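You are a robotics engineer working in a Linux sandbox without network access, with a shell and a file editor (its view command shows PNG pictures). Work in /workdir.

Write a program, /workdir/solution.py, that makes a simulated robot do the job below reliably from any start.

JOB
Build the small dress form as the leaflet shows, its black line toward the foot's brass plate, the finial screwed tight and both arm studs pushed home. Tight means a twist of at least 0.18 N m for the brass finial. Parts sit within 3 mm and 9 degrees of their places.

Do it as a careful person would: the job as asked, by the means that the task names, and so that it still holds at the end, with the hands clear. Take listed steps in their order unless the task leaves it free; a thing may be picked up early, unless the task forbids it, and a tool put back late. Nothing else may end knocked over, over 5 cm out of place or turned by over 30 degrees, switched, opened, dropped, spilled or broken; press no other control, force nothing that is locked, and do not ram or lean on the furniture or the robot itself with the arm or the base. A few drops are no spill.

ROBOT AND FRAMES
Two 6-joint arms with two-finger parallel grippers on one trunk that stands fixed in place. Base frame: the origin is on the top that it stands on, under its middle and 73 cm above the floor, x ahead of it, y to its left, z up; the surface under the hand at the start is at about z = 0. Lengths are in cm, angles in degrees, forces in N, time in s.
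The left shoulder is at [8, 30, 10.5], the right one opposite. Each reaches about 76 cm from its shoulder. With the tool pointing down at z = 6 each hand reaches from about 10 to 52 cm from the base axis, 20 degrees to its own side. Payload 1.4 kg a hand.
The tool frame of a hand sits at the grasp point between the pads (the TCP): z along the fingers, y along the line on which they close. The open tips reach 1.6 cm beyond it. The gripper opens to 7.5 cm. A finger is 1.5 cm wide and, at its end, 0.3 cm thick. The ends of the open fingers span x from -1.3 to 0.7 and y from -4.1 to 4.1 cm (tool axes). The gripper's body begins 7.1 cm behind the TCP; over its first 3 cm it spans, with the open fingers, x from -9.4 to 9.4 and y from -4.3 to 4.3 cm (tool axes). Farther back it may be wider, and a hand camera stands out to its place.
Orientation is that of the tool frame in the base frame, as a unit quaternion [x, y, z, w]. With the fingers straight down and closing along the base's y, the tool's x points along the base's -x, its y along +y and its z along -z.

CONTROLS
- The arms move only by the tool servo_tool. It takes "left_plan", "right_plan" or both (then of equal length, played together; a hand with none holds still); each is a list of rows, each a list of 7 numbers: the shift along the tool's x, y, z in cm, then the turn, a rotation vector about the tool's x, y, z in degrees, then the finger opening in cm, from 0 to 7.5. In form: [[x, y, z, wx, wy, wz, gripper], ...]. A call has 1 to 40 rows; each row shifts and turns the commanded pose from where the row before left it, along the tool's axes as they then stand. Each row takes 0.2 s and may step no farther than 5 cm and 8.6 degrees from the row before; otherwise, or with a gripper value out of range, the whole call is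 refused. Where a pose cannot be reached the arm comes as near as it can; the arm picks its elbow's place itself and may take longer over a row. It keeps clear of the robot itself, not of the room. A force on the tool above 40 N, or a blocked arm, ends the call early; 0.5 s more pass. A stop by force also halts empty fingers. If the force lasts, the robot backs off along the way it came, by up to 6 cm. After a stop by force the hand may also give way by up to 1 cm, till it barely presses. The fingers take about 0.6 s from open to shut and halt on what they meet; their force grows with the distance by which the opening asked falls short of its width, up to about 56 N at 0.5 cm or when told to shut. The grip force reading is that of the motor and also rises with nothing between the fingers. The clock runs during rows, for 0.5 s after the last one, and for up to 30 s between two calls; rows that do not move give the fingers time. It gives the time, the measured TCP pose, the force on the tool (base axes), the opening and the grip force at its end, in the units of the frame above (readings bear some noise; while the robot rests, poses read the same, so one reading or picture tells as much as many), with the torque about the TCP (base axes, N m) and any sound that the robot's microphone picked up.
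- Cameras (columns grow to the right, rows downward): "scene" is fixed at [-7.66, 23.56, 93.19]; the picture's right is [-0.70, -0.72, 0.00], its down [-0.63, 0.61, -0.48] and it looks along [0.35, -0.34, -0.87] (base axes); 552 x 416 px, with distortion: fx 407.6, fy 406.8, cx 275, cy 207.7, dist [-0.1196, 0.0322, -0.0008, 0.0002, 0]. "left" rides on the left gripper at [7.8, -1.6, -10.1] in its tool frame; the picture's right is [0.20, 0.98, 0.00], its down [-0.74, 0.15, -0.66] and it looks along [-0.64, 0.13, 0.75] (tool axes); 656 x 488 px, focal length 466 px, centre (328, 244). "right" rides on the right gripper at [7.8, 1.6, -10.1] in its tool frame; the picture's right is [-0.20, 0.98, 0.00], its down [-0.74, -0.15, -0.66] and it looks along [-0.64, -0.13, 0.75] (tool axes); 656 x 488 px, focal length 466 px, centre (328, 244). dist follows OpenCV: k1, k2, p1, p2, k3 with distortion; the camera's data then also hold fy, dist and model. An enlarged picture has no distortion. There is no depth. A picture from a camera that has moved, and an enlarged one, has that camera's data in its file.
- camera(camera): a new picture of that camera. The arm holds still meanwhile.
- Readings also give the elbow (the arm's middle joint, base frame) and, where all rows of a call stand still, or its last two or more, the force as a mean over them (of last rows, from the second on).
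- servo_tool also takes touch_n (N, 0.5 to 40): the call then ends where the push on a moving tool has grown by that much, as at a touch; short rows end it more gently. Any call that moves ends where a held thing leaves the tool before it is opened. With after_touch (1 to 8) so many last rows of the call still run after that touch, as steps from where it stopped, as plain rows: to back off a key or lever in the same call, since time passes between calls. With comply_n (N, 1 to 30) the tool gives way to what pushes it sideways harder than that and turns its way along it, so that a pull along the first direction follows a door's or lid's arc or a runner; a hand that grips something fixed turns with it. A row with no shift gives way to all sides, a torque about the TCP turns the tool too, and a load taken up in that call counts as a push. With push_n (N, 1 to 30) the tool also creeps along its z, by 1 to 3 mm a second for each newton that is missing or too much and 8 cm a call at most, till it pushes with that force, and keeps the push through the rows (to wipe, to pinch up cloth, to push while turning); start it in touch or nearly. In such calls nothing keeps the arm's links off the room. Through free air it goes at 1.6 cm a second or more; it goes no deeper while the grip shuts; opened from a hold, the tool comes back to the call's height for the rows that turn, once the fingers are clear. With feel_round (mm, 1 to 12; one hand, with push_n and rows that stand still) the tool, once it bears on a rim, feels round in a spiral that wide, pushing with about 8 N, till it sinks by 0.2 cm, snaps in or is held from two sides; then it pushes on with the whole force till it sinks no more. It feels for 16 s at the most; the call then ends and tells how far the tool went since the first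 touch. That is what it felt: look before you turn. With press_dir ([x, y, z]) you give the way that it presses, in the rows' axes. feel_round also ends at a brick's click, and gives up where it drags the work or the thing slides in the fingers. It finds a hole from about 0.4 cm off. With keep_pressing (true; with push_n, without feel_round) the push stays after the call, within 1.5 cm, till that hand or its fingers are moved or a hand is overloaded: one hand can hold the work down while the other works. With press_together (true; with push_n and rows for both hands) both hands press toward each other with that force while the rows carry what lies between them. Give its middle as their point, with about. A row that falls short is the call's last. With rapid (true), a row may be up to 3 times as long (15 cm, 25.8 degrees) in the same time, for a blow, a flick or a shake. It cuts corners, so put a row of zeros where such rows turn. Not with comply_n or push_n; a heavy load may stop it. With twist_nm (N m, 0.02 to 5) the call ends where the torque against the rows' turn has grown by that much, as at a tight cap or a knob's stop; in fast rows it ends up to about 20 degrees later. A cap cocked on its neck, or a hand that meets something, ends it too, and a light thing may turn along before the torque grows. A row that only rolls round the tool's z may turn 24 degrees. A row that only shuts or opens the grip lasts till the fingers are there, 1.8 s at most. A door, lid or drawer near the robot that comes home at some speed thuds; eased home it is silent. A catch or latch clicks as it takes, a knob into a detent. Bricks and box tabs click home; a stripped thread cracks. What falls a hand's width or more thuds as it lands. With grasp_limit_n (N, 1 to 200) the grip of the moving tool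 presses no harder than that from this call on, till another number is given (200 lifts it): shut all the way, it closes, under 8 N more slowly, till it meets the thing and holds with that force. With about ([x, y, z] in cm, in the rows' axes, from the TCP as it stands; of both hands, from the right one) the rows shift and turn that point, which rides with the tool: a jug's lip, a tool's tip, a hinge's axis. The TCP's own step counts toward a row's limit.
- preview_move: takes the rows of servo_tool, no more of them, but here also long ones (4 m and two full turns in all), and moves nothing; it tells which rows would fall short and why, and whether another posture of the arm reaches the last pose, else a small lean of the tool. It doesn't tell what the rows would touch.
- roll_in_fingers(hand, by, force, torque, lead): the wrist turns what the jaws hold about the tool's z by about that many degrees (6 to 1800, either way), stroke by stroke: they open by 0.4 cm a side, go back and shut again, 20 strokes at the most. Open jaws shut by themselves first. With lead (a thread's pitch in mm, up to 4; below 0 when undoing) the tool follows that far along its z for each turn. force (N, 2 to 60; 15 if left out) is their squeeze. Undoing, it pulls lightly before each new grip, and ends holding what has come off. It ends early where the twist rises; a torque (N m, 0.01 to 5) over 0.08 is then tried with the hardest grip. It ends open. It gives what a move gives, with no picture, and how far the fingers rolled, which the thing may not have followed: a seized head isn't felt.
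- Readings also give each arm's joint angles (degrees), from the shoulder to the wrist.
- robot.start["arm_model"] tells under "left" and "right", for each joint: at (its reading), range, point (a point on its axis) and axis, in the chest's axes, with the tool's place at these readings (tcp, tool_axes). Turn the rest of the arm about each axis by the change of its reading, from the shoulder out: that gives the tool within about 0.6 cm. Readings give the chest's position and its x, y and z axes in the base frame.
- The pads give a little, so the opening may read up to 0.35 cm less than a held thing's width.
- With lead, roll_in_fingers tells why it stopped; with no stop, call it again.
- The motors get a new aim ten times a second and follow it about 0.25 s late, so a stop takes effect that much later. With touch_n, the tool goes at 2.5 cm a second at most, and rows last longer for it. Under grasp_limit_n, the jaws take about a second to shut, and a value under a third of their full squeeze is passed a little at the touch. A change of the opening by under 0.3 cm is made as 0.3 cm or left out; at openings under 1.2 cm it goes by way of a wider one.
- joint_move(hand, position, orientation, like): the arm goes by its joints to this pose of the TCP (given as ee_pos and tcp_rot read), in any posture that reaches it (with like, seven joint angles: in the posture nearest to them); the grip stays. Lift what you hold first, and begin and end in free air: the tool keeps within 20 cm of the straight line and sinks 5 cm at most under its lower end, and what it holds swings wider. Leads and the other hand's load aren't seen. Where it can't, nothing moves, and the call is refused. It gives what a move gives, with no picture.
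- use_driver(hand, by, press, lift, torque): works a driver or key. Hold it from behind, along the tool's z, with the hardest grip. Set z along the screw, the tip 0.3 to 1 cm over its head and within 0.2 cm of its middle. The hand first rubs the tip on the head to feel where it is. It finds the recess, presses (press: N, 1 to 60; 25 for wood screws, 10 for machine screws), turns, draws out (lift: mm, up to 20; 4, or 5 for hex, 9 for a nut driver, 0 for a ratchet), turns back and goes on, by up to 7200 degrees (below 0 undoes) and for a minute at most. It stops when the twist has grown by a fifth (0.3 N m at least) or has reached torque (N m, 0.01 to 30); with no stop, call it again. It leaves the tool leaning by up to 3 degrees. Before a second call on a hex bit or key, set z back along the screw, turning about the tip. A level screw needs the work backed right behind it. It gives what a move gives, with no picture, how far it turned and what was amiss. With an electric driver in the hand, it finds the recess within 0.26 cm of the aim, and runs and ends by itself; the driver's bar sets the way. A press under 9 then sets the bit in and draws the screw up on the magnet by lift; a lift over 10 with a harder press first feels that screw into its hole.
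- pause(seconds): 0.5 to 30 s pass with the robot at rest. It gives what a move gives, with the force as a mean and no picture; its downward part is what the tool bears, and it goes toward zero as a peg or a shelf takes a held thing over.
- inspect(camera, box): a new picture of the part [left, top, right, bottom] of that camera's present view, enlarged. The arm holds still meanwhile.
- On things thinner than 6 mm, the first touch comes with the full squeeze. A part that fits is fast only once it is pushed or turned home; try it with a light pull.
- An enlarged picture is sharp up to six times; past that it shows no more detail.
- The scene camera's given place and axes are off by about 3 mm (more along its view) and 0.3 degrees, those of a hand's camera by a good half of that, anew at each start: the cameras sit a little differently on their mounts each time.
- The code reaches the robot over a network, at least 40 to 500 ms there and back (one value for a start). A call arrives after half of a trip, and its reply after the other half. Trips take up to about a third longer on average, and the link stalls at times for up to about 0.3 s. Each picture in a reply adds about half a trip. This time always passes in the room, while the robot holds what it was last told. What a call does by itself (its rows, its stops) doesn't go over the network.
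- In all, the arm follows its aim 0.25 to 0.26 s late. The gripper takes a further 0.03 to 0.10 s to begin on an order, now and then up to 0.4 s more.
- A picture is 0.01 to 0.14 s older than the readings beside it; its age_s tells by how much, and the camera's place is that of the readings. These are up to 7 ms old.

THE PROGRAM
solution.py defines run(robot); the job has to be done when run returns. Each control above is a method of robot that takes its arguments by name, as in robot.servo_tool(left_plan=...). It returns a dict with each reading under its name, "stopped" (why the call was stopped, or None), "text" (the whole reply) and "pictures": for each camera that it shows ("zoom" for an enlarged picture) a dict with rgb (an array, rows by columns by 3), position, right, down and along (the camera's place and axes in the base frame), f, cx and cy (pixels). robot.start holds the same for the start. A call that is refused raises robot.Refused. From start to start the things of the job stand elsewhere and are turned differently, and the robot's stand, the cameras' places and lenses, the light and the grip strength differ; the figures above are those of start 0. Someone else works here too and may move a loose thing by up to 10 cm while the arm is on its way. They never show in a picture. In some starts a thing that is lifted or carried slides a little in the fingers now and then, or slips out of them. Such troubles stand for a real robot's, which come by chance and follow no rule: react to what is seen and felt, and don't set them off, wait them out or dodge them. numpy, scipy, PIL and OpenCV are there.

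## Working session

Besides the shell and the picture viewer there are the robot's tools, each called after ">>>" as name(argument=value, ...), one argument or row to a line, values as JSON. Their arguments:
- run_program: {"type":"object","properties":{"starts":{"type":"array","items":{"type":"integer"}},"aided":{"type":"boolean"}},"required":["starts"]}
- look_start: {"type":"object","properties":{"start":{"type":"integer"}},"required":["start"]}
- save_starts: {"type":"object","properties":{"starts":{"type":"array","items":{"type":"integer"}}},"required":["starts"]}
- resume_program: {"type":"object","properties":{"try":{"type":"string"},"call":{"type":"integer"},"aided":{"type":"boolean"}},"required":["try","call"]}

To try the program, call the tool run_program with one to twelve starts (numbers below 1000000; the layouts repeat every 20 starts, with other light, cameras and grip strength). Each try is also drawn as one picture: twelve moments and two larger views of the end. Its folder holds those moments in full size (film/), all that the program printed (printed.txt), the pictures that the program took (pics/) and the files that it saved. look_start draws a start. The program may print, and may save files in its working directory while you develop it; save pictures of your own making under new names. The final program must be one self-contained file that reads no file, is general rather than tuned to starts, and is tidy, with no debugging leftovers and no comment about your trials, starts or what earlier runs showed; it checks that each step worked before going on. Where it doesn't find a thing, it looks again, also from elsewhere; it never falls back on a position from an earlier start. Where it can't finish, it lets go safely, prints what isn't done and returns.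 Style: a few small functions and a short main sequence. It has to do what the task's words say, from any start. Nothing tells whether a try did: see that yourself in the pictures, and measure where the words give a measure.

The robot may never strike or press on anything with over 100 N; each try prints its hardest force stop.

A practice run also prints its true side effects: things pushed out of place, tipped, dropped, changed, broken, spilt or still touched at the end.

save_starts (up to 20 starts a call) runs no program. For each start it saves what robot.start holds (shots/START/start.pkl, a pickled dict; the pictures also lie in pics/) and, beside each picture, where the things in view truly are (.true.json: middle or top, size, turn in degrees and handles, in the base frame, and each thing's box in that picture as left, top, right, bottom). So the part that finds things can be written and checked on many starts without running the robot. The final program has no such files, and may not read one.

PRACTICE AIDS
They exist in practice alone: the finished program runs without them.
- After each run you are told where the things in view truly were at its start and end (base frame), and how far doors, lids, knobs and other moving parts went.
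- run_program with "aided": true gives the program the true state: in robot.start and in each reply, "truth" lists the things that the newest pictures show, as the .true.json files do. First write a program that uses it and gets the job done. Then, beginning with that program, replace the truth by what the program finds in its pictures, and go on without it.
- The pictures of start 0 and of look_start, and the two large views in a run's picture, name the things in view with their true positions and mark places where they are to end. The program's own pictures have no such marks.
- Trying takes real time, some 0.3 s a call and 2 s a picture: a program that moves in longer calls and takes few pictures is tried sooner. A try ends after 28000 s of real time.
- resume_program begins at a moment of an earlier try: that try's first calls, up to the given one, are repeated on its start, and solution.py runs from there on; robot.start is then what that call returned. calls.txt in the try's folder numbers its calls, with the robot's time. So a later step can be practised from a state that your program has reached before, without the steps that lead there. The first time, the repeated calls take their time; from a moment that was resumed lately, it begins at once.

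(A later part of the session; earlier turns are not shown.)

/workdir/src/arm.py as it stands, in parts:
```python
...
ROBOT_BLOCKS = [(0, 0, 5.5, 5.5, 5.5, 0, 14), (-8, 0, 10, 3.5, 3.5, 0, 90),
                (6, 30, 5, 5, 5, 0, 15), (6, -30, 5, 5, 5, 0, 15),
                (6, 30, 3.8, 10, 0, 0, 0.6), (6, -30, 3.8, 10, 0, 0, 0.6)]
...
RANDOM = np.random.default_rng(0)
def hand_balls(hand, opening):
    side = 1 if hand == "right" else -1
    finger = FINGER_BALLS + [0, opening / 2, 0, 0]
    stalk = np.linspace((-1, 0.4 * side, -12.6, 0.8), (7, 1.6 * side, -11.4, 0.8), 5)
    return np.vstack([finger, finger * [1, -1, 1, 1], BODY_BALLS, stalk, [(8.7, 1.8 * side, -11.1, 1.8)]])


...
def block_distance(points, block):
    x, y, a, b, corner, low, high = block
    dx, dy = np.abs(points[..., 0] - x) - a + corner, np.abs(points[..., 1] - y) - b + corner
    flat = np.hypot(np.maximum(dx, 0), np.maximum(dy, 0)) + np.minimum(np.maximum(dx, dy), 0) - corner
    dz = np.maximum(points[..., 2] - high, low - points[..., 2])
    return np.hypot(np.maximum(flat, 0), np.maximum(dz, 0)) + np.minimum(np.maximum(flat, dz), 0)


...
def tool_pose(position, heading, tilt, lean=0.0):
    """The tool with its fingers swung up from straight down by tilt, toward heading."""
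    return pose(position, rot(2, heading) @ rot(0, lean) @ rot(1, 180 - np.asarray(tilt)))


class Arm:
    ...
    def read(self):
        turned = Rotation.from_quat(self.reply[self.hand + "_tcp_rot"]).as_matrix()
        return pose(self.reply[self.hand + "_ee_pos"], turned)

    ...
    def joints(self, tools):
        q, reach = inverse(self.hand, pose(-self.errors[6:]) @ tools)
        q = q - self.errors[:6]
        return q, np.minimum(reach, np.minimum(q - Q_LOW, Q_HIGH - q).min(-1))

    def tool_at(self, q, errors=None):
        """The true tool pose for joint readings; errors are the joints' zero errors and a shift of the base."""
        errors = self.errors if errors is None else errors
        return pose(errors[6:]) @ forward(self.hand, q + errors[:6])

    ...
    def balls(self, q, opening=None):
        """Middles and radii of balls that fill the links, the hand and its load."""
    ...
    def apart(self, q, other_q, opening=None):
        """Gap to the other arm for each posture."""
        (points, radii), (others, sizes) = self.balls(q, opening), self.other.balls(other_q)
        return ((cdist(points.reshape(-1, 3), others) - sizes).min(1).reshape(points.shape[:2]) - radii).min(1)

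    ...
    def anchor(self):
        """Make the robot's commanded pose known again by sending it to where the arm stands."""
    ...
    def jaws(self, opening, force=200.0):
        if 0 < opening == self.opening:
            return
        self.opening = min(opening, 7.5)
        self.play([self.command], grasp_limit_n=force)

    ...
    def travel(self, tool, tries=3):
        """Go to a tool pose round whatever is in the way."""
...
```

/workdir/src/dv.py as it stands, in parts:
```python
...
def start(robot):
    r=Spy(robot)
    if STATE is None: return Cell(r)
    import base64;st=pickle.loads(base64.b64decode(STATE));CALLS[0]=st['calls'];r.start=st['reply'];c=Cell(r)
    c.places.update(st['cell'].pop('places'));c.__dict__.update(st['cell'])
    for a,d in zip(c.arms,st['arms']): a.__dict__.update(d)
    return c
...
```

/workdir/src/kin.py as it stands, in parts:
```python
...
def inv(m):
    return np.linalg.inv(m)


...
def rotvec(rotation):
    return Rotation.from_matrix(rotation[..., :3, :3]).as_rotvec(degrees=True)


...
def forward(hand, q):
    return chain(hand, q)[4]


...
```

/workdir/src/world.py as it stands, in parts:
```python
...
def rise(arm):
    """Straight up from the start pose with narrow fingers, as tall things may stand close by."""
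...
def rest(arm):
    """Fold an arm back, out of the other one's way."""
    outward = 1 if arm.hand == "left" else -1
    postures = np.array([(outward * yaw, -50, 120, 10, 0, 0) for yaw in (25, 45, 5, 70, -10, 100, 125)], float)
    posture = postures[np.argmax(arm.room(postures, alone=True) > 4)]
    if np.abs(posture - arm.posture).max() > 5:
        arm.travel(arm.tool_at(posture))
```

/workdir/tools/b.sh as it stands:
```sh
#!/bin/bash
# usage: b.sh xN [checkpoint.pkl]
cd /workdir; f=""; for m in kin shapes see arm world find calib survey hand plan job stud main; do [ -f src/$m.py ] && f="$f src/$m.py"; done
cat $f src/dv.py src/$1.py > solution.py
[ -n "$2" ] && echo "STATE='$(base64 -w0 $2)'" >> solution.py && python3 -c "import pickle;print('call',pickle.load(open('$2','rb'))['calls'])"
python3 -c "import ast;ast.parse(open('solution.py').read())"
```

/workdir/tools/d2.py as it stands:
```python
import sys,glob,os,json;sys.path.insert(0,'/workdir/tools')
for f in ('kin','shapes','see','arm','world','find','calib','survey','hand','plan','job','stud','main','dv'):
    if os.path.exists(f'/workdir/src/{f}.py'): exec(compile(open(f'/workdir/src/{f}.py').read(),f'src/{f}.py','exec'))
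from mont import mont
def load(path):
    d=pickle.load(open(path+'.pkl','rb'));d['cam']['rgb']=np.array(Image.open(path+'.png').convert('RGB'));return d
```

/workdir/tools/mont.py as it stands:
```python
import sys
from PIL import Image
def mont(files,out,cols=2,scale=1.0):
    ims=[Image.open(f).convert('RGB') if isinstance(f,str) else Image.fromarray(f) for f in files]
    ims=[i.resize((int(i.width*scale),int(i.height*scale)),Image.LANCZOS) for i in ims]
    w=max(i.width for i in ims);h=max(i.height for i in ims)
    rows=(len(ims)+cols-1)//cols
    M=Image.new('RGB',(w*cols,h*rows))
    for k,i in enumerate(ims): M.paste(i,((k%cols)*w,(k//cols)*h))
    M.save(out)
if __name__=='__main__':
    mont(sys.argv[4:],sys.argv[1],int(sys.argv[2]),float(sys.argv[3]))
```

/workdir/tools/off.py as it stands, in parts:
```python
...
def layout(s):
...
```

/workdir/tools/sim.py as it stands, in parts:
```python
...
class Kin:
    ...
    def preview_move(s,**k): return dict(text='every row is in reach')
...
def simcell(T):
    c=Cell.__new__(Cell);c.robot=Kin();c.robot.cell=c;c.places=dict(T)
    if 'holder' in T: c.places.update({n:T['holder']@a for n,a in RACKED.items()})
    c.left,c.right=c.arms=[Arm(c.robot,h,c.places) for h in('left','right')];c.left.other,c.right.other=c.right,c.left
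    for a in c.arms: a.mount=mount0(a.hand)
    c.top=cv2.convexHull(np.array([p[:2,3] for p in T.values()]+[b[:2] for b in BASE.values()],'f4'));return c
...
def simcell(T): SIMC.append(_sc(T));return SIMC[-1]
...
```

View /tmp/m.png

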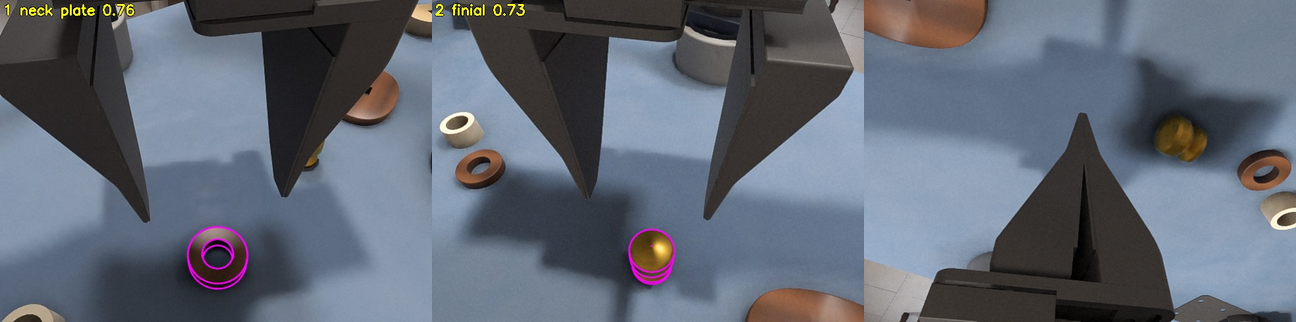

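```bash
cd /workdir && cat src/shapes.py src/see.py src/find.py src/survey.py; stat -c '%y %n' runs/043_start1/ck_[01]*.pkl | cut -c12-19,52- | tr '\n' ' '
```

```text
# ---------------------------------------------------------------- shapes

SQUARE, OVAL = 200, 2.33
SLOT, BORE = (0.75, 0.55, SQUARE), (0.9, 0.9, 2)
# The body of the form: height, half length, depth to the front (the black line, at -y) and to the back.
BODY = [(0, 4.26, 2.6, 3.0), (1.5, 4.36, 2.7, 3.1), (2.7, 4.23, 2.66, 2.94), (3.6, 4.0, 2.6, 2.7),
        (5.2, 3.33, 2.29, 2.15), (6.0, 3.0, 2.0, 1.95), (6.8, 3.12, 2.18, 2.05), (7.8, 3.33, 2.37, 2.15),
        (8.8, 3.6, 2.68, 2.33), (9.6, 3.75, 2.95, 2.42), (10.1, 3.86, 3.28, 2.45), (10.6, 3.97, 3.1, 2.42),
        (11.4, 4.2, 2.7, 2.4), (13.0, 4.64, 2.03, 2.22), (13.9, 4.43, 1.66, 1.85), (14.4, 3.34, 1.5, 1.6),
        (14.8, 1.68, 1.4, 1.4)]


def ring(z, a, b, power, back=None):
    angle = np.linspace(0, 2 * np.pi, 48, endpoint=False)
    x, y = np.cos(angle), np.sin(angle)
    radius = (np.abs(x)**power + np.abs(y)**power)**(-1 / power)
    return np.c_[a * radius * x, np.where(y > 0, back or b, b) * radius * y, np.full(48, z)]


def solid(rings, hole=None):
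    """Rings of points from bottom to top, closed at the ends or by a hole down their middle."""
    ends = [ring(r[0, 2], *hole) if hole else ring(0, 0.001, 0.001, 2) + r.mean(0) for r in (rings[-1], rings[0])]
    return np.array([*rings, *ends])


def box(x, y, a, b, low, high, *hole):
    return solid([ring(z, a, b, SQUARE) for z in (low, high)], *hole)[:, 6::12] + [x, y, 0]


def turned(profile, *hole):
    return solid([ring(z, radius, radius, 2) for z, radius in profile], *hole)


def section(low, high, ends=9.0):
    """The slice of the body between two heights, cut flat at its ends."""
    return solid([ring(z - low, a, front, OVAL, back).clip([-ends, -9, -9], [ends, 9, 9])
                  for z, a, front, back in BODY if low <= z <= high], SLOT)


class Mesh:
    """Triangles, and the edges that can show in a picture with the normals of the faces beside them."""

    def __init__(self, solids):
        self.count = min(200 + 200 * len(solids), 1500)
        triangles, edges = [], []
        for a in solids:
            b, d = np.roll(a, -1, 1), np.roll(a, -1, 0)
            c = np.roll(b, -1, 0)
            normal = np.cross(c - a, d - b)
            normal /= np.linalg.norm(normal, axis=-1, keepdims=True) + 1e-12
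            triangles += [np.stack(corners, 2).reshape(-1, 3, 3) for corners in ((a, b, c), (a, c, d))]
            edges += [np.stack([a, end, normal, np.roll(normal, 1, k)], 2).reshape(-1, 4, 3)
                      for k, end in enumerate((b, d))]
        self.triangles, self.edges = np.concatenate(triangles), np.concatenate(edges)
        self.sharp = (self.edges[:, 2] * self.edges[:, 3]).sum(1) < 0.8

    def hides(self, eye, points):
        corners = self.triangles - eye
        sides = np.cross(np.roll(corners, -1, 1), corners)
        volume = (sides[:, 0] * corners[:, 2]).sum(1)
        weights = (sides[volume > 1e-6] / volume[volume > 1e-6, None, None]).astype("f4")
        rays = (points - eye).astype("f4")
        a, b, c = (weights[:, k] @ rays.T for k in range(3))
        return ((a > 0) & (b > 0) & (c > 0) & (a + b + c > 1 + 0.2 / np.linalg.norm(rays, axis=1))).any(0)

    def outline(self, eye, count):
        """Points on the edges that are seen from the eye, and the edges' directions."""
        start, end = self.edges[:, 0], self.edges[:, 1]
        facing = (self.edges[:, 2:] @ (eye - start)[..., None])[..., 0] > 0
        shown = np.where(self.sharp, facing.any(1), facing[:, 0] != facing[:, 1])
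        start, along = start[shown], (end - start)[shown]
        length = np.linalg.norm(np.cross(along, start - eye), axis=1) / ((start + along / 2 - eye)**2).sum(1)
        total = np.r_[0, np.cumsum(length)]
        at = np.interp((np.arange(count) + 0.5) / count * total[-1], total, np.arange(len(total)))
        points, along = start[at.astype(int)] + (at % 1)[:, None] * along[at.astype(int)], along[at.astype(int)]
        seen = ~self.hides(eye, points)
        return points[seen], along[seen]


def sideways(heading, out, y, z, droop=0):
    return pose([0, y, 0], rot(2, heading)) @ pose([out, 0, z], rot(1, 90 + droop))


# Where things sit: the stud holes in the shoulder, the parts in the holder and the parts on the foot.
STUD_HOLES = [sideways(heading, 4, 0, 1.28) for heading in (0, 180)]
RACKED = {"column": pose([0, 3, 0.85]), "stud 1": sideways(0, 0.45, -3.8, 4.05, 3),
          "stud 2": sideways(180, 0.45, -3.8, 4.05, 3)}
SEATS = {"column": 1.4, "stem": 3.8, "hem plate": 7.6, "hip": 8.4, "waist": 12.0, "rib": 15.2, "bust": 17.2,
         "shoulder": 19.8, "neck": 23.2, "neck plate": 24.9, "finial": 25.7}
HOLE = turned([(0, 0.4), (0.01, 0.4)])
SHAPES = {
    "foot": [turned([(0, 6.75), (1.1, 6.75), (1.4, 5.9)]), box(0, 0, 1.7, 1.5, 1.4, 3.35, SLOT),
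             box(0, -4.0, 2.2, 1.0, 1.4, 1.44)],
    "holder": [box(0, 0, 5, 6, 0, 0.6), box(0, 3, 1.7, 1.5, 0.6, 2.8, SLOT), box(0, -3.8, 2, 1, 0.6, 5)],
    "column": [box(0, 0, 0.7, 0.5, 0, 2), turned([(2, 1.4), (2.4, 1.4)]), box(0, 0, 0.7, 0.5, 2.4, 24),
               turned([(24, 0.3), (25.1, 0.3), (25.3, 0.17)])],
    "stem": [turned([(0, 1.65), (0.58, 1.65), (0.83, 1.4), (1.5, 1.67), (1.9, 1.67), (3, 1.34), (3.27, 1.65),
                     (3.8, 1.65)], BORE)],
    "hem plate": [solid([ring(z, 4.34, 2.86, OVAL) for z in (0, 0.8)], SLOT)],
    "hip": [section(0, 3.6)],
    "waist": [section(3.6, 6.8)],
    "rib": [section(6.8, 8.8)],
    "bust": [section(8.8, 11.4, 4)],
    "shoulder": [section(11.4, 14.8, 4), *(apply(hole, HOLE) for hole in STUD_HOLES)],
    "hole": [HOLE],
    "neck": [turned([(0, 1.45), (1.7, 1.36)], BORE)],
    "neck plate": [turned([(0, 1.73), (0.8, 1.73)], BORE)],
    "finial": [turned([(0, 1.23), (0.28, 1.23), (0.7, 0.78), (1.3, 1.32), (2.08, 1.32), (2.3, 1.13), (2.7, 0.34)])],
    "stud": [turned([(1.6, 1.03), (2.65, 1.03), (2.8, 0.8)]), turned([(0, 0.35), (1.6, 0.35)])],
}
SHAPES["leaflet"] = [box(0, 15.25, 21, 15.25, -0.3, 0) @ rot(0, 60).T + [0, -9.6, 0.15]]
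SHAPES["stud 1"] = SHAPES["stud 2"] = SHAPES["stud"]
MESHES = {name: Mesh(solids) for name, solids in SHAPES.items()}


def finger_solids(opening):
    levels = ((-7.1, 0.67, -7.3, 2.65), (-4.78, 0.73, -5.17, 2.11), (-1.35, 0.74, -2.72, 0.67),
              (0.27, 0.67, -1.59, 0.43), (1.49, 0.63, -0.45, 0.25))
    rings = [np.repeat([(front, thick, z), (back, min(thick, 0.3), z), (back, 0, z), (front, 0, z)], 12, 0)
             for z, front, back, thick in levels]
    finger = solid(rings)[:, 6::12] + [0, opening / 2, 0]
    return [finger, finger[:, ::-1] * [1, -1, 1]]


def joined(places):
    return Mesh([apply(place, part) for name, place in places.items() for part in SHAPES[name]])


def near_sight_lines(eye, points, middles, radii):
    """For each ball and point, whether the ball meets the line from the eye to the point."""
    length = np.linalg.norm(points - eye, axis=1)
    along = (middles - eye) @ (points - eye).T / length
    spare = np.square(radii) - ((middles - eye)**2).sum(1)
    return (along - along.clip(0, length))**2 - along**2 < spare[:, None]


def behind_things(places, eye, points, skip):
    hidden = np.zeros(len(points), bool)
    for name, place in places.items():
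        corners = MESHES[name].edges[:, 0]
        middle = apply(place, (corners.min(0) + corners.max(0)) / 2)
        near = near_sight_lines(eye, points, middle, np.linalg.norm(np.ptp(corners, axis=0)) / 2)[0]
        if name not in skip and near.any():
            hidden[near] |= MESHES[name].hides(apply(inv(place), eye)[0], apply(inv(place), points[near]))
    return hidden


# ---------------------------------------------------------------- seeing

FAINT = 0.015
Fit = namedtuple("Fit", "pose score seen")


class View:
    """A picture, its camera's pose and what stands in its way."""

    def __init__(self, picture, blocked=None):
        axes = Rotation.from_matrix(np.c_[picture["right"], picture["down"], picture["along"]]).as_matrix()
        self.camera = pose(picture["position"], axes)
        self.rgb, self.blocked = picture["rgb"], blocked
        self.f, self.centre = picture["f"], np.array([picture["cx"], picture["cy"]]) - 0.5
        self.bend = picture.get("dist", (0, 0))

    @property
    def eye(self):
        return self.camera[:3, 3]

    def project(self, points):
        local = (points - self.eye) @ self.camera[:3, :3]
        flat = local[..., :2] / np.maximum(local[..., 2:], 0.1)
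        square = np.minimum((flat**2).sum(-1, keepdims=True), 1.5)
        return self.centre + self.f * flat * (1 + self.bend[0] * square + self.bend[1] * square**2)

    def on_level(self, pixels, z):
        rays = np.c_[(pixels - self.centre) / self.f, np.ones(len(pixels))] @ self.camera[:3, :3].T
        return self.eye + rays * (z - self.eye[2]) / np.minimum(rays[:, 2:], -1e-3)

    def scale(self, point):
        """Pixels per cm at a point."""
        return self.f / max((point - self.eye) @ self.camera[:3, 2], 1)

    def frames(self, points, margin=3):
        pixels = self.project(points)
        return ((pixels > margin) & (pixels < np.array(self.rgb.shape[1::-1]) - 1 - margin)).all(-1)

    def shows(self, points, skip=()):
        seen = self.frames(points)
        if seen.any():
            seen[seen] = sample(self.rgb, self.project(points[seen])).any(1)
        if self.blocked and seen.any():
            seen[seen] = ~self.blocked(self.eye, points[seen], skip)
        return seen


def sample(image, pixels):
    pixels = np.asarray(pixels, "f4")
    found = cv2.remap(image, pixels.reshape(len(pixels), -1, 2), None, cv2.INTER_LINEAR, borderMode=cv2.BORDER_CONSTANT)
    return found.reshape(pixels.shape[:-1] + image.shape[2:])


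class Edges:
    """Colour gradients of a view round some points, at about a given number of pixels per cm."""

    def __init__(self, view, points, reach, detail):
        native = view.scale(points.mean(0))
        pixels, size = view.project(points), np.array(view.rgb.shape[1::-1])
        self.corner = np.clip(pixels.min(0) - reach * native, 0, size - 40).astype(int)
        far = np.clip(pixels.max(0) + reach * native, self.corner + 40, size).astype(int)
        self.view, self.zoom, self.scale = view, min(detail / native, 1.0), min(detail, native)
        patch = view.rgb[self.corner[1]:far[1], self.corner[0]:far[0]].astype("f4")
        patch = cv2.GaussianBlur(cv2.resize(patch, None, fx=self.zoom, fy=self.zoom, interpolation=cv2.INTER_AREA), (0, 0), 1)
        level = cv2.GaussianBlur(patch.mean(2), (0, 0), 4)[..., None] + 30
        patch = patch @ np.array([[0.33, 1, -0.7], [0.33, 0, 1.4], [0.33, -1, -0.7]], "f4")
        self.dx, self.dy = (cv2.Sobel(patch, -1, k, 1 - k) / 8 / level for k in (1, 0))

    def project(self, points):
        return (self.view.project(points) - self.corner + 0.5) * self.zoom - 0.5

    def normals(self, points, along):
        step = self.project(points + 0.01 * along) - self.project(points)
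        return step[:, ::-1] * [1, -1] / (np.linalg.norm(step, axis=1, keepdims=True) + 1e-12)

    @staticmethod
    def across(dx, dy, nx, ny):
        """The part of the gradient that runs clearly along a normal."""
        return np.maximum(np.linalg.norm(dx * nx + dy * ny, axis=-1) - np.linalg.norm(dx * ny - dy * nx, axis=-1), 0)

    @cached_property
    def by_direction(self):
        maps = [self.across(self.dx, self.dy, np.cos(a), np.sin(a)).astype("f4") for a in np.arange(12) * np.pi / 12]
        maps = [m / (m + FAINT) for m in maps]
        return np.array([m - 0.7 * cv2.blur(m, (11, 11)) for m in maps])

    def slide(self, points, along, reach):
        """The shift in the picture that lays an outline best on the edges, with its score."""
        r = int(reach * self.scale) + 1
        maps = np.pad(self.by_direction, ((0, 0), (r, r), (r, r)))
        normals = self.normals(points, along)
        directions = np.round(np.arctan2(normals[:, 1], normals[:, 0]) * 12 / np.pi).astype(int) % 12
        pixels = np.clip(self.project(points).round(), 0, np.array(self.dx.shape[1::-1]) - 1).astype(int)
        score = sum(maps[k, y:y + 2 * r + 1, x:x + 2 * r + 1] for k, (x, y) in zip(directions, pixels)) / len(points)
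        shifts = np.mgrid[-r:r + 1, -r:r + 1][::-1].reshape(2, -1).T
        score = score.ravel() * (1 - 0.1 * (shifts**2).sum(1) / r**2)
        return score.max(), shifts[score.argmax()]

    def nearest(self, pixels, normals, width):
        """For each outline point, how far along its normal the likeliest edge lies (cm) and how clear that is."""
        steps = np.arange(-int(4 * width * self.scale) - 4, int(4 * width * self.scale) + 5) / 2
        at = pixels[:, None] + steps[:, None] * normals[:, None]
        slope = self.across(sample(self.dx, at), sample(self.dy, at), *normals.T[..., None, None])
        before, here, after = slope[:, :-2], slope[:, 1:-1], slope[:, 2:]
        offset = (steps[1:-1] + 0.25 * (after - before) / np.maximum(2 * here - before - after, 1e-9)) / self.scale
        clear = here / (here + FAINT) * (here > np.maximum(before, after)) * np.exp(-0.5 * (offset / width)**2)
        best = np.arange(len(pixels)), clear.argmax(1)
        return offset[best].clip(-1, 1), clear[best]


def nudge(place, pivot, step):
    """A pose shifted by step[:3] and turned by step[3:] about a point."""
    return pose(pivot + step[:3], turn(step[3:])) @ pose(-pivot) @ place


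def visible_outline(view, mesh, place, skip, density=1.0):
    points, along = mesh.outline(apply(inv(place), view.eye)[0], int(density * mesh.count))
    points, along = apply(place, points), along @ place[:3, :3].T
    seen = view.shows(points, skip)
    return points[seen], along[seen], seen.sum() / max(len(seen), 1)


def search(view, mesh, guesses, reach, spread, skip=(), pivot=None, detail=12):
    """Slide each guessed pose over the picture; returns (score, pose) for each, best first."""
    outlines = [(guess, *visible_outline(view, mesh, guess, skip, 0.6)[:2]) for guess in guesses]
    outlines = [outline for outline in outlines if len(outline[1]) >= 15]
    if not outlines:
        return []
    edges, found = Edges(view, np.vstack([outline[1] for outline in outlines]), reach + 0.5, detail), []
    for guess, points, along in outlines:
        score, shift = edges.slide(points, along, reach)
        middle = points.mean(0)
        about = middle if pivot is None else pivot
        moved = [apply(nudge(np.eye(4), about, step), middle)[0] for step in 0.01 * np.diag(spread)]
        moves = (edges.project(np.array(moved)) - edges.project(middle)).T / 0.01
        found.append((score, nudge(guess, about, np.linalg.pinv(moves) @ shift * spread)))
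    return sorted(found, key=lambda item: -item[0])


def refine(views, mesh, guess, spread, skip=()):
    """Pull a pose onto the pictures' edges; spread is how far off it may be (cm and degrees, base axes)."""
    spread, state, pivot, place = np.array(spread, float), np.zeros(6), None, guess
    for detail, widths in ((12, (0.25, 0.2, 0.15, 0.1)), (30, (0.1, 0.07, 0.05)), (45, (0.04, 0.04, 0.04))):
        sights = []
        for view in views:
            points, along, seen = visible_outline(view, mesh, place, skip)
            if len(points) >= 15:
                edges = Edges(view, points, 1, detail)
                sights.append((edges, apply(inv(place), points), edges.normals(points, along), seen))
                pivot = points.mean(0) if pivot is None else pivot
        if not sights:
            return Fit(guess, 0.0, 0.0)
        for width in widths:
            places = np.array([nudge(guess, pivot, s * spread) for s in state + 0.01 * np.eye(7, 6, -1)])
            stiffness, pull, scores = np.eye(6), -state, []
            for edges, local, normals, _ in sights:
                pixels = edges.project(apply(places, local))
                moves = ((pixels[1:] - pixels[0]) * normals).sum(-1).T / 0.01 / edges.scale
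                offset, clear = edges.nearest(pixels[0], normals, max(width, 0.7 / edges.scale))
                weighed = moves.T * clear**2 * 60 / len(clear) / width**2
                stiffness, pull = stiffness + weighed @ moves, pull + weighed @ offset
                scores.append(clear)
            state = state + np.linalg.solve(stiffness, pull)
        place = nudge(guess, pivot, state * spread)
    return Fit(place, np.concatenate(scores).mean(), max(sight[3] for sight in sights))


def fit(views, mesh, guesses, reach, spread, skip=(), **how):
    starts = search(views[0], mesh, guesses, reach, spread, skip, **how)
    fits = [refine(views, mesh, start, spread, skip) for score, start in starts[:3] if score > 0.75 * starts[0][0]]
    return max(fits, key=lambda found: found.score, default=Fit(guesses[0], 0.0, 0.0))


# ---------------------------------------------------------------- finding things

SLICES = ("hem plate", "hip", "waist", "rib", "bust", "shoulder")
LINED = SLICES[1:]
ROUND = ("stem", "neck", "neck plate", "finial")
STUDS = ("stud 1", "stud 2")
# Lightness, warmth and greenness against the table's.
TINTS = {"foot": (-0.6, 0.3, 0), "holder": (-0.1, 0.25, 0), "stem": (-0.8, 0.63, -0.06), "neck": (-0.05, 0.25, 0),
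         "hem plate": (-0.4, 0.75, -0.03), "neck plate": (-0.6, 0.68, 0), "finial": (-0.45, 1.0, 0.32),
         **dict.fromkeys(LINED, (0.05, 0.55, 0.05))}
TINT_SPREAD = np.array([0.3, 0.17, 0.065])
DIM_EDGED = ("foot", "holder", "stem", "finial")
ON_TABLE = (3, 3, 0.2, 0.6, 0.6, 12)


def tint(rgb):
    return np.log(rgb + 5.0) @ np.array([[1 / 3, 1, -0.5], [1 / 3, 0, 1], [1 / 3, -1, -0.5]])


def table_tint(view):
    tints = tint(view.rgb[::8, ::8].reshape(-1, 3))
    tints = tints[tints[:, 0] > 4]
    return np.median(tints[tints[:, 1] <= np.percentile(tints[:, 1], 4) + 0.13], 0)


def upright(position, heading):
    return pose(np.asarray(position) * [1, 1, 0], rot(2, heading))


def find_leaflet(view):
    """The leaflet is the bright face with print all over it."""
    grey = view.rgb.mean(2).astype("f4")
    paper = cv2.morphologyEx(grey, cv2.MORPH_CLOSE, np.ones((5, 5)))
    ink = np.argwhere((grey < 0.8 * paper) & (np.log(paper + 5) > table_tint(view)[0] + 0.25))[:, ::-1]
    ink = view.on_level(ink[::len(ink) // 1500 + 1], 13)
    ink = ink[view.shows(ink)]
    middle = ink[cdist(ink, ink).clip(0, 25).sum(1).argmin()]
    facing = np.degrees(np.arctan2(middle[1], middle[0])) - 90
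    guesses = upright(middle, facing + np.arange(-75, 76, 3))
    for reach in (14, 3):
        guesses = [place for _, place in search(view, MESHES["leaflet"], guesses, reach, ON_TABLE, detail=2)]
    return fit([view], MESHES["leaflet"], guesses[:8], 1.5, ON_TABLE)


def blobs(view, known):
    """Middles and radii of the patches on the table that are not of its colour."""
    grid = np.moveaxis(np.mgrid[-6:76:0.4, -80:80:0.4, 1:2], 0, -1)[:, :, 0]
    colours = sample(view.rgb, view.project(grid))
    warmth = tint(cv2.GaussianBlur(colours.astype("f4"), (0, 0), 0.8))[..., 1] - table_tint(view)[1]
    seen = view.shows(grid[::2, ::2].reshape(-1, 3)).reshape(grid[::2, ::2].shape[:2])
    seen = (cv2.resize(seen.astype("u1"), grid.shape[1::-1]) > 0) & colours.any(-1)
    table = cv2.morphologyEx((seen & (warmth < 0.13)).astype("u1"), cv2.MORPH_OPEN, np.ones((5, 5)))
    if not table.any():
        return []
    top = cv2.fillConvexPoly(0 * table, cv2.convexHull(cv2.findNonZero(table)), 1)
    other = cv2.morphologyEx(top & seen & (warmth > 0.15), cv2.MORPH_CLOSE, np.ones((5, 5)))
    depth = 0.4 * cv2.GaussianBlur(cv2.distanceTransform(other, cv2.DIST_L2, 5), (0, 0), 1)
    peaks = (depth > 0.6) & (depth == cv2.dilate(depth, np.ones((7, 7)))) & (free_space(known, grid) > 1)
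    found = []
    for radius, *middle in sorted(np.c_[depth[peaks], grid[peaks]].tolist(), reverse=True):
        if all(np.linalg.norm(middle - before) > size + radius for before, size in found):
            found.append((np.array(middle), radius))
    return found


def tint_miss(view, name, place):
    """How far the colour inside a thing's outline is from what it should be, in spreads."""
    points = visible_outline(view, MESHES[name], place, (name,))[0]
    colour = np.median(sample(view.rgb, view.project(0.8 * points + 0.2 * points.mean(0))), 0)
    return np.linalg.norm((tint(colour) - table_tint(view) - TINTS[name]) / TINT_SPREAD)


def line_vote(view, name, place):
    """1 if the black line shows where this pose has it, -1 if that side is bare, 0 if it cannot be seen."""
    front = SHAPES[name][0][:-2, 36]
    heights = np.linspace(0.25, front[-1, 2] - 0.25, 20)
    line = np.c_[0 * heights, np.interp(heights, front[:, 2], front[:, 1]), heights]
    sight = apply(inv(place), view.eye) - line
    normals = np.cross([1, 0, 0], np.gradient(line, axis=0))
    facing = (normals * sight).sum(1) / np.linalg.norm(normals, axis=1) / np.linalg.norm(sight, axis=1)
    line = line[(facing * view.scale(place[:3, 3]) > 4.5) & (facing > 0.2) & view.shows(apply(place, line), (name,))
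                & ~MESHES[name].hides(sight[0] + line[0], line)]
    if len(line) < 7:
        return 0
    across = np.linspace(-0.8, 0.8, 33)
    band = apply(place, line[:, None] + np.c_[across, 0.05 * across**2, 0 * across])
    profile = sample(view.rgb, view.project(band)).mean((0, 2))
    dip = (1 - profile[7:-7] / (np.minimum(profile[:-14], profile[14:]) + 1)).max()
    dev_options([(dip, Fit(0, len(line), 0))])  #dev
    return int(dip > 0.18) - int(dip < 0.06)


def identify(view, name, mesh, middle):
    """The best fit of a thing that stands near a point, turned any way."""
    guesses = upright(middle, [0] if name in ROUND else np.arange(0, 360, 12))
    starts = search(view, mesh, guesses, 1.5 + 0.6 * BLOCKS[name][0][3], ON_TABLE, (name,), detail=8)
    turns = pose(rotation=rot(2, [0] if name in ROUND else [-4, 0, 4]))
    guesses = [place @ by for _, place in starts[:3] for by in turns] or guesses
    found = fit([view], mesh, guesses, 0.7, ON_TABLE, (name,))
    if found.score < 0.3 or found.seen < 0.5:
        return found._replace(score=0.0)
    miss = max(tint_miss(view, name, found.pose) - 2, 0)
    return found._replace(score=found.score + 0.1 * ((name in DIM_EDGED) - miss + found.seen - 1))


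def sightings(view, known, meshes):
    """For each patch on the table, the name and fit of the thing that explains it best."""
    found = []
    for middle, radius in blobs(view, known):
        options = {name: identify(view, name, meshes[name], middle) for name in TINTS
                   if 0.35 * BLOCKS[name][0][3] < radius < BLOCKS[name][0][3] + 2}
        if options:
            found.append(max(options.items(), key=lambda option: option[1].score))
            dev_options(options.items())  #dev
    return found


# ---------------------------------------------------------------- looking round

def clear_in(view, points):
    """Whether a view shows the table all round each point."""
    around = points[:, None] + [(x, y, 0) for x in (-3, 0, 3) for y in (-3, 0, 3)]
    return view.shows(around.reshape(-1, 3)).reshape(-1, 9).all(1)


class Search:
    """Looks for things, each given with what rides on it; meanwhile the arms keep off the places not yet seen."""

    def __init__(self, cell, groups, likely=TABLE_CELLS):
        self.cell, self.groups, self.seen, self.unseen = cell, groups, [], likely
        self.meshes = {**MESHES, **{name: joined(group) for name, group in groups.items()}}

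    @property
    def missing(self):
        return [name for name in self.groups if name not in self.cell.places]

    def forget(self, names):
        for member in [member for name in names for member in self.groups[name]]:
            self.cell.places.pop(member, None)

    def enter(self, view, names, seen):
        """Add a view's sightings to those so far, and give each thing the best one that no other has claimed."""
        places = self.cell.places
        self.forget(names)
        for name, found in sightings(view, places, self.meshes):
            if found.score > 0.48 and unit(view.eye - found.pose[:3, 3])[2] > 0.42:
                seen.append((name, found))
                dev_log("seen", name, found.score, found.pose[:3, 3], quiet=True)  #dev
        for name, found in sorted(seen, key=lambda item: -item[1].score):
            if name in names and name not in places and free_space(places, found.pose[:3, 3]) > 0.5:
                place = upright(found.pose[:3, 3], heading_of(found.pose))
                places.update({member: place @ at for member, at in self.groups[name].items()})

    def cross_off(self, done):
        self.unseen = self.unseen[~done & (free_space(self.cell.places, self.unseen) > 1)]
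        roomy = (free_space(self.cell.places, self.unseen) > 4) & (free_space({}, self.unseen) > 12)
        tops = np.where(roomy & any("column" in self.groups[name] for name in self.missing), 26, 3)
        for arm in self.cell.arms:
            arm.hazards = np.c_[self.unseen[:, :2], tops] if self.missing else []

    def from_above(self):
        shown = self.cell.scene.shows(self.unseen)
        if shown.any():
            self.enter(self.cell.overview(self.unseen[shown]), self.groups, self.seen)
        self.cross_off(clear_in(self.cell.scene, self.unseen))

    def from_above_again(self, rounds=3):
        for _ in range(rounds):
            if self.missing:
                for arm in self.cell.arms:
                    stand_aside(arm, self.cell.scene.eye, self.unseen[~self.cell.scene.shows(self.unseen)])
                self.from_above()

    def from_hands(self, looks=24):
        for look in range(looks):
            if not self.missing:
                return
            arm = self.cell.arms[look // 2 % 2]
            rest(arm.other)
            tools = viewpoints(arm)
            covered = in_frame(arm, tools, self.unseen, steep=0.55)
            if not covered.any():
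                self.unseen = self.unseen if look % 4 else TABLE_CELLS
                continue
            among = cdist(self.unseen, [place[:3, 3] for place in self.cell.places.values()]).min(1)
            best = (covered @ (np.exp(-among / 15) / (1 + 4 * self.cell.scene.shows(self.unseen)))).argmax()
            arm.travel(tools[best])
            arm.jaws(7.5)
            self.enter(arm.look(), self.missing, [])
            dev_log("hand search", arm.hand, len(self.unseen), covered[best].sum(), self.missing, quiet=True)  #dev
            self.cross_off(covered[best])
        if self.missing:
            raise Trouble("cannot find: " + ", ".join(self.missing))


def survey(cell):
    """Find everything and calibrate both arms."""
    leaflet = find_leaflet(cell.scene)
    if leaflet.score < 0.5:
        raise Trouble("cannot find the leaflet")
    cell.places["leaflet"] = leaflet.pose
    hunt = Search(cell, {name: {name: np.eye(4), **(RACKED if name == "holder" else {})} for name in TINTS})
    hunt.from_above()
    for arm in cell.arms:
        arm.anchor()
        rise(arm)
    hunt.from_above_again()
    dev_log("missing", hunt.missing, quiet=True)  #dev
    for arm in cell.arms:
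        rest(arm.other)
        calibrate(arm)
    hunt.from_hands()
    corners = [place[:2, 3] for place in cell.places.values()] + [base[:2] for base in BASE.values()]
    cell.top = cv2.convexHull(np.array(corners, "f4"))


def company(places, name):
    """The things that sit together with this one on the holder or the foot, each as it sits on the first."""
    group = [name]
    for carrier in ("holder", "foot"):
        if carrier in places:
            riders = [other for other in places if np.hypot(*(places[other] - places[carrier])[:2, 3]) < 5.8
                      and (places[other] - places[carrier])[2, 3] > 0.6]
            group = [carrier, *riders] if name in (carrier, *riders) else group
    return {member: inv(places[group[0]]) @ places[member] for member in group}


def find_again(cell, name):
    """Look for a thing that has left its place, nearby first."""
    group = company(cell.places, name)
    name = next(iter(group))
    near = TABLE_CELLS[cdist(TABLE_CELLS[:, :2], [cell.places[name][:2, 3]])[:, 0] < 16]
    hunt = Search(cell, {name: group}, near)
    for arm in cell.arms:
        stand_aside(arm, cell.scene.eye, near)
    hunt.forget([name])
    hunt.from_above()
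    hunt.from_hands()
    dev_log("found again", name, cell.places[name][:3, 3])  #dev
18:43:40/ck_01.pkl 18:46:54/ck_02.pkl 18:48:01/ck_03.pkl 18:50:07/ck_04.pkl 18:51:52/ck_05.pkl 18:53:49/ck_06.pkl 18:55:38/ck_07.pkl 18:58:00/ck_08.pkl 19:00:21/ck_09.pkl 19:02:41/ck_10.pkl 19:04:24/ck_11.pkl 19:06:38/ck_12.pkl 19:09:37/ck_13.pkl 19:28:15/ck_14.pkl 
```

```bash
cd /workdir && cat src/kin.py | sed -n 1,123p; cat tools/off.py; grep -B3 -m1 PREVIEW runs/043_start3/log.txt | cut -c1-200; grep "^move" runs/043_start3/log.txt | tail -2
```

```text
from collections import namedtuple
from contextlib import contextmanager, suppress
from copy import copy
from functools import cached_property, partial

import cv2
import numpy as np
from scipy.linalg import block_diag
from scipy.optimize import least_squares
from scipy.spatial.distance import cdist
from scipy.spatial.transform import Rotation

BASE = {"left": np.array([6.0, 30.0, 10.5]), "right": np.array([6.0, -30.0, 10.5])}
UPPER, FORE, FORE_BEND, WRIST = 26.4, np.hypot(24.5, 6.0), np.degrees(np.arctan2(6.0, 24.5)), 7.4
TOOL = np.array([4.4, 0.0, 16.63])
Q_LOW = np.array([-148.0, -88, 2, -88, -88, -118])
Q_HIGH = np.array([148.0, 118, 175, 88, 88, 118])


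def rot(axis, degrees):
    """Rotation matrices about x (0), y (1) or z (2); degrees may be an array."""
    a = np.radians(degrees)
    m = np.zeros(np.shape(a) + (3, 3))
    i, j = (axis + 1) % 3, (axis + 2) % 3
    m[..., axis, axis] = 1
    m[..., i, i] = m[..., j, j] = np.cos(a)
    m[..., j, i] = np.sin(a)
    m[..., i, j] = -np.sin(a)
    return m


def pose(position=(0, 0, 0), rotation=np.eye(3)):
    shape = np.broadcast_shapes(np.shape(position)[:-1], np.shape(rotation)[:-2])
    m = np.zeros(shape + (4, 4))
    m[..., :3, :3], m[..., :3, 3], m[..., 3, 3] = rotation, position, 1
    return m


def inv(m):
    return np.linalg.inv(m)


def unit(vector):
    return vector / np.linalg.norm(vector)


def rotvec(rotation):
    return Rotation.from_matrix(rotation[..., :3, :3]).as_rotvec(degrees=True)


def turn(vector):
    return Rotation.from_rotvec(vector, degrees=True).as_matrix()


def apply(frames, points):
    return np.asarray(points, float) @ np.swapaxes(frames[..., :3, :3], -1, -2) + frames[..., None, :3, 3]


def between(a, b, shares):
    step = inv(a) @ b
    shares = np.asarray(shares)[:, None]
    return a @ pose(step[:3, 3] * shares, turn(rotvec(step) * shares))


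def gap(a, b):
    step = inv(a) @ b
    return np.linalg.norm(step[..., :3, 3], axis=-1), np.linalg.norm(rotvec(step), axis=-1)


def heading_of(frame):
    return np.degrees(np.arctan2(frame[..., 1, 0], frame[..., 0, 0]))


def wrap(degrees, period=360):
    return (degrees + period / 2) % period - period / 2


def chain(hand, q):
    """Shoulder, elbow, wrist and hand joint places and the tool pose for joint angles q."""
    q = np.asarray(q, float)
    r = rot(2, q[..., 0])
    shoulder = BASE[hand] + r @ [2.0, 0, 0]
    r = r @ rot(1, q[..., 1])
    elbow = shoulder + r @ [0, 0, UPPER]
    r = r @ rot(1, q[..., 2])
    wrist = elbow + r @ [-6.0, 0, 24.5]
    r = r @ rot(1, q[..., 3])
    root = wrist + r @ [0, 0, WRIST]
    r = r @ rot(0, q[..., 4]) @ rot(2, q[..., 5])
    return shoulder, elbow, wrist, root, pose(root + r @ TOOL, r)


def forward(hand, q):
    return chain(hand, q)[4]


def inverse(hand, tool):
    """Joint angles for tool poses, and their room to the nearest limit in degrees."""
    r = tool[..., :3, :3]
    root = tool[..., :3, 3] - r @ TOOL - BASE[hand]
    yaw = np.degrees(np.arctan2(root[..., 1], root[..., 0]))
    r = rot(2, -yaw) @ r
    side = np.degrees(np.arcsin(np.clip(-r[..., 1, 2], -1, 1)))
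    pitch = np.arctan2(r[..., 0, 2], r[..., 2, 2])
    pitch = (pitch + np.pi / 4) % (2 * np.pi) - np.pi / 4
    roll = np.degrees(np.arctan2(r[..., 1, 0], r[..., 1, 1]))
    out = np.hypot(root[..., 0], root[..., 1]) - 2.0 - WRIST * np.sin(pitch)
    up = root[..., 2] - WRIST * np.cos(pitch)
    cosine = (out**2 + up**2 - UPPER**2 - FORE**2) / (2 * UPPER * FORE)
    bend = np.arccos(np.clip(cosine, -1, 1))
    shoulder = np.degrees(np.arctan2(out, up) - np.arctan2(FORE * np.sin(bend), UPPER + FORE * np.cos(bend)))
    elbow = np.degrees(bend) + FORE_BEND
    q = np.stack([yaw, shoulder, elbow, np.degrees(pitch) - shoulder - elbow, side, roll], -1)
    room = np.minimum(q - Q_LOW, Q_HIGH - q).min(-1)
    return q, np.minimum(room, (0.95 - cosine) * 100)


def jacobian(hand, q, point=None):
    """Motion of a point on the tool (m) and the tool's turn (rad) for each radian of each joint."""
    tool, moved = forward(hand, q), forward(hand, q + 0.01 * np.eye(6))
    point = np.r_[tool[:3, 3] if point is None else point, 1]
    step = moved @ inv(tool)
    return np.c_[(step @ point - point)[:, :3] / 100, np.radians(rotvec(step))].T / np.radians(0.01)
exec(open('/workdir/tools/d2.py').read())
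class Fake:
    class Refused(Exception): pass
    def __init__(s,reply): s.start=reply
def offcell(v):
    c=Cell.__new__(Cell);c.robot=Fake(v.reply);c.places={}
    c.left,c.right=c.arms=[Arm(c.robot,h,c.places) for h in('left','right')];c.left.other,c.right.other=c.right,c.left
    v.blocked=c.blocked;c.scene=v;return c
def setview(c,v):
    for a in c.arms: a.reply=v.reply
    v.blocked=c.blocked
S18=[21,22,23,24,25,26,27,28,30,31,32,35]
def closeup(v,n,P,size=330,half=None,text=None,mesh=None):
    pts,al,_=visible_outline(v,mesh or MESHES[n],P,(n,));u=v.project(pts);m=(u.min(0)+u.max(0))/2;h=half or np.ptp(u,axis=0).max()*.6;z=size/2/h
    im=cv2.warpAffine(v.rgb,np.c_[z*np.eye(2),size/2-z*m],(size,size),flags=cv2.INTER_CUBIC)
    e=Edges(v,pts,1,45);cl=e.nearest(e.project(pts),e.normals(pts,al),max(.04,.7/e.scale))[1]
    for p,c_ in zip((u-m)*z+size/2,cl): cv2.circle(im,tuple((p*16).round().astype(int)),12,(0,255,0) if c_>.35 else (255,0,0),-1,cv2.LINE_AA,4)
    return label(im,text or n)
def handviews(s,h):
    ds=[load(f[:-4]) for f in sorted(glob.glob(f'runs/016_start{s}/{h}??.pkl'))]
    rep={}
    for k in('left','right'):
        T=forward(k,np.array([25 if k=='left' else -25,-50,120,10,0,0.]));rep.update({k+'_ee_pos':T[:3,3],k+'_tcp_rot':Rotation.from_matrix(T[:3,:3]).as_quat(),k+'_grip_width':7.5})
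    v=View(ds[0]['cam']);v.reply=rep;c=offcell(v);a=getattr(c,h);c.places.update(ds[0]['places']);V=[]
    for d in ds:
        T=d['read'];a.reply=dict(rep,**{h+'_ee_pos':T[:3,3],h+'_tcp_rot':Rotation.from_matrix(T[:3,:3]).as_quat()})
        c.robot.camera=lambda camera:dict(pictures={h:d['cam']});V.append(a.look())
    return c,a,V
def layout(s):
    T={}
    for f in glob.glob(f'shots/{s}/pics/*.true.json'):
        j=json.load(open(f));T.update(truths(dict(truth=j if isinstance(j,list) else j['things'])))
    for f in glob.glob(f'runs/018_start{s+20}/m?.pkl'): T={**pickle.load(open(f,'rb'))['truth'],**T}
    for f in glob.glob(f'runs/016_start{s}/left00.pkl'): T={**pickle.load(open(f,'rb'))['places'],**T}
    if 'leaflet' not in T: T['leaflet']=upright((61.7,-17.1 if s==16 else -10.1,0),-89)
    return T
locate 24 hem plate 0.77 0.76 [ 0.06 -0.02  0.13] [ 0.1   0.04 -0.3 ]
   settle 0.20 0.55
   settle 0.51 0.81
PREVIEW left hand would fall short: row 7 (row 7: the arm would meet the robot's body; short by 0.4 cm and 0.0 degrees; no clear posture reaches the last pose from here; it does with the tool turned b
move hem plate left 1.00 1.43 2.17 [42.93 36.77]
move hem plate left 1.00 1.45 2.37 [39.28 11.49]
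```

```bash
cd /workdir
cat > /tmp/t.py <<'E'
exec(open('/workdir/tools/sim.py').read())
c=simcell(layout(5));a=c.left
def own(q,op):
    p,r=a.balls(np.array([q],float),op);p=p[0]
    d=np.linalg.norm(p[11:,None]-p[None,:11],axis=-1)-r[11:,None]-r[:11]
    i,j=np.unravel_index(d[:,:4].argmin(),d[:,:4].shape)
    b=np.array([block_distance(p[2:],bl)-r[2:] for bl in ROBOT_BLOCKS])
    print(np.round(q),'upper',d[:,:4].min().round(2),i,j,hand_balls('left',op)[i],'fore',d[:,4:8].min(0),'blocks',b.min(1),b.argmin(1)+2)
own([68.36,-45.46,150.32,66.06,43.39,79.38],7.5)
for s in(5,3):
  for k in range(1,7):
    try: d=pickle.load(open(f'runs/043_start{s}/t{k}left.pkl','rb'))['r']
    except: continue
    own(d['left_joint angles'],d['left_grip_width'])
E
timeout 100 python3 -u /tmp/t.py; python3 tools/mont.py /tmp/m.png 2 1 runs/043_start5/t4scene.png runs/043_start3/t1scene.png runs/043_start5/t4right.png runs/043_start3/t1right.png; grep -n "TROUBLE" runs/043_start5/log.txt | cut -c1-200 | head -3
```

```text
[ 68. -45. 150.  66.  43.  79.] upper 2.88 25 0 [-0.7  -4.95 -8.    1.5 ] fore [18.17 13.24  8.56  4.4 ] blocks [11.94  5.43  0.17 36.7   5.69 39.16] [ 3  3 36  3 54  3]
93:TROUBLE 1 203 357.20 the holder is not where it was < set_column fetch take draw_out locate
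356:TROUBLE 2 811 1204.60 left arm: a move fell short < thread fetch take close_on travel travel play
372:TROUBLE 3 827 1227.10 left arm: a move fell short < thread fetch take close_on travel travel travel playTraceback (most recent call last):
  File "/tmp/t.py", line 14, in <module>
    own(d['left_joint angles'],d['left_grip_width'])
        ~^^^^^^^^^^^^^^^^^^^^^
KeyError: 'left_joint angles'
```

View /tmp/m.png

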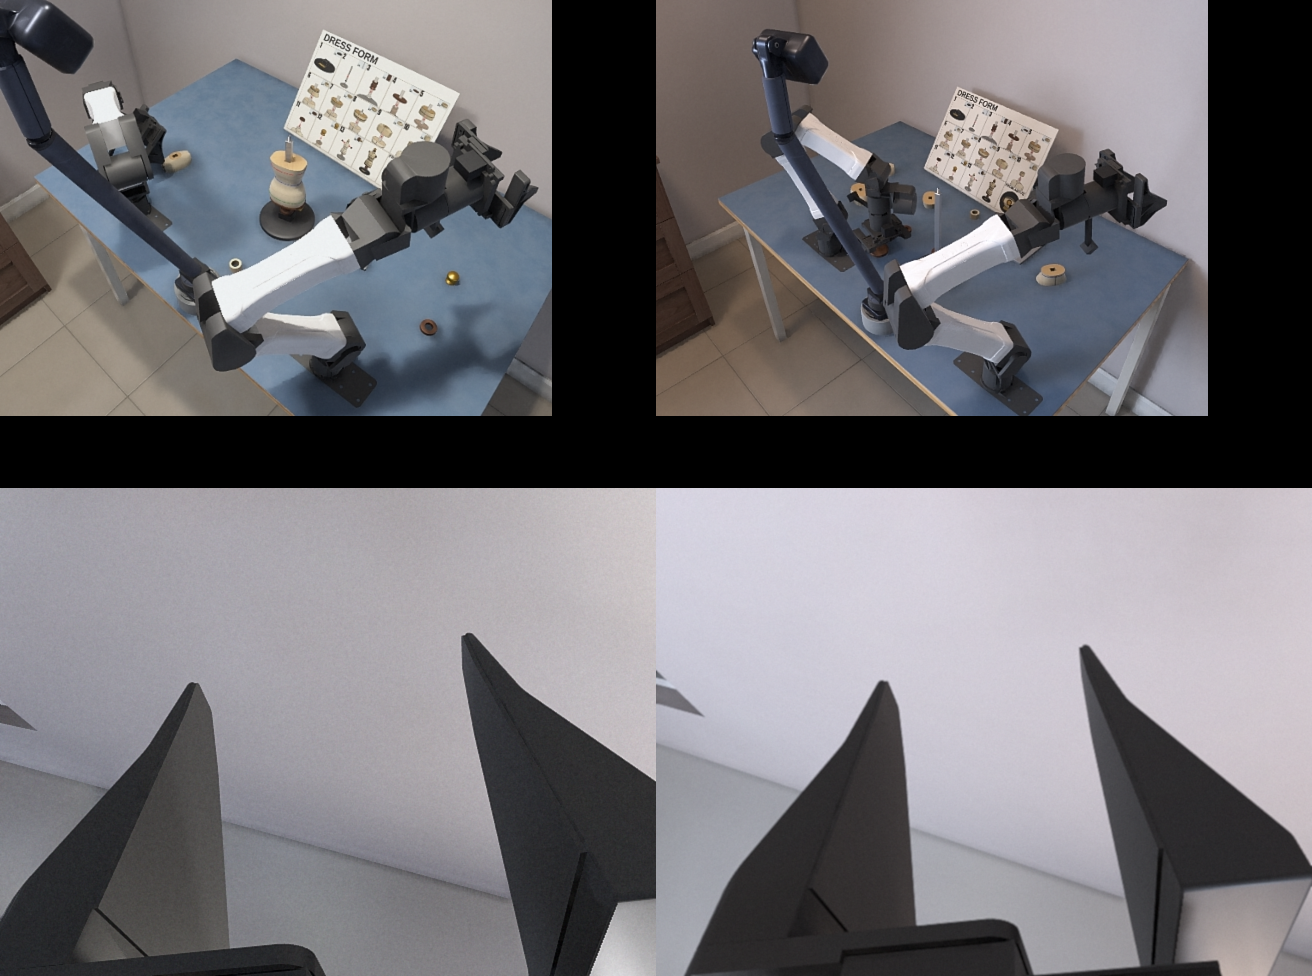

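```bash
cd /workdir && cat > src/x21.py <<'E'
def run(robot):
    import re
    c=start(robot);out=[]
    for a in c.arms: a.anchor();rise(a)
    for a in c.arms: rest(a)
    a=c.left;a.jaws(7.5);c.right.jaws(7.5)
    def probe(n,pick,tag):
        q0=a.posture.copy();k=0
        while k<n:
            q=RANDOM.uniform([-110,-70,40,-60,-75,-110],[110,80,170,85,75,110],(3000,6))
            p,r=a.balls(q,7.5);q=q[((p[...,2]-r).min(1)>0)&pick(q,p,r)&(np.abs(a.joints(a.tool_at(q))[0]-q).max(1)<1)]
            for g in q[:n-k]:
                s=1-np.linspace(1,0,41)[1:]**1.6;Q=q0+(g-q0)*s[:,None];T=forward('left',Q);rows=inv(np.array([a.command,*T[:-1]]))@T
                try: t=c.robot.preview_move(left_plan=[[*R[:3,3].tolist(),*rotvec(R).tolist(),7.5] for R in rows])['text']
                except c.robot.Refused as e: t='REF '+str(e)
                out.append((tag,Q,c.right.q,t));k+=1
    a.travel(a.tool_at(np.array([0,-5,90,60,0,0.])))
    blk=lambda i:lambda q,p,r:np.abs((block_distance(p[:,4:],ROBOT_BLOCKS[i])-r[4:]).min(1)+1.5)<1.5
    probe(220,blk(2),'base');probe(60,blk(0),'trunk');probe(50,blk(1),'mast')
    probe(60,lambda q,p,r:np.abs((np.linalg.norm(p[:,11:,None]-p[:,None,:4],axis=-1)-r[11:,None]-r[:4]).min((1,2))+1)<1,'upper')
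    rest(a);c.right.travel(tool_pose((26,-3,36),55,70))
    probe(150,lambda q,p,r:np.abs(a.apart(q,c.right.q,7.5)+1)<1.5,'other')
    pickle.dump(out,open('prev.pkl','wb'))
E
tools/b.sh x21
```

```text
(no output)
```

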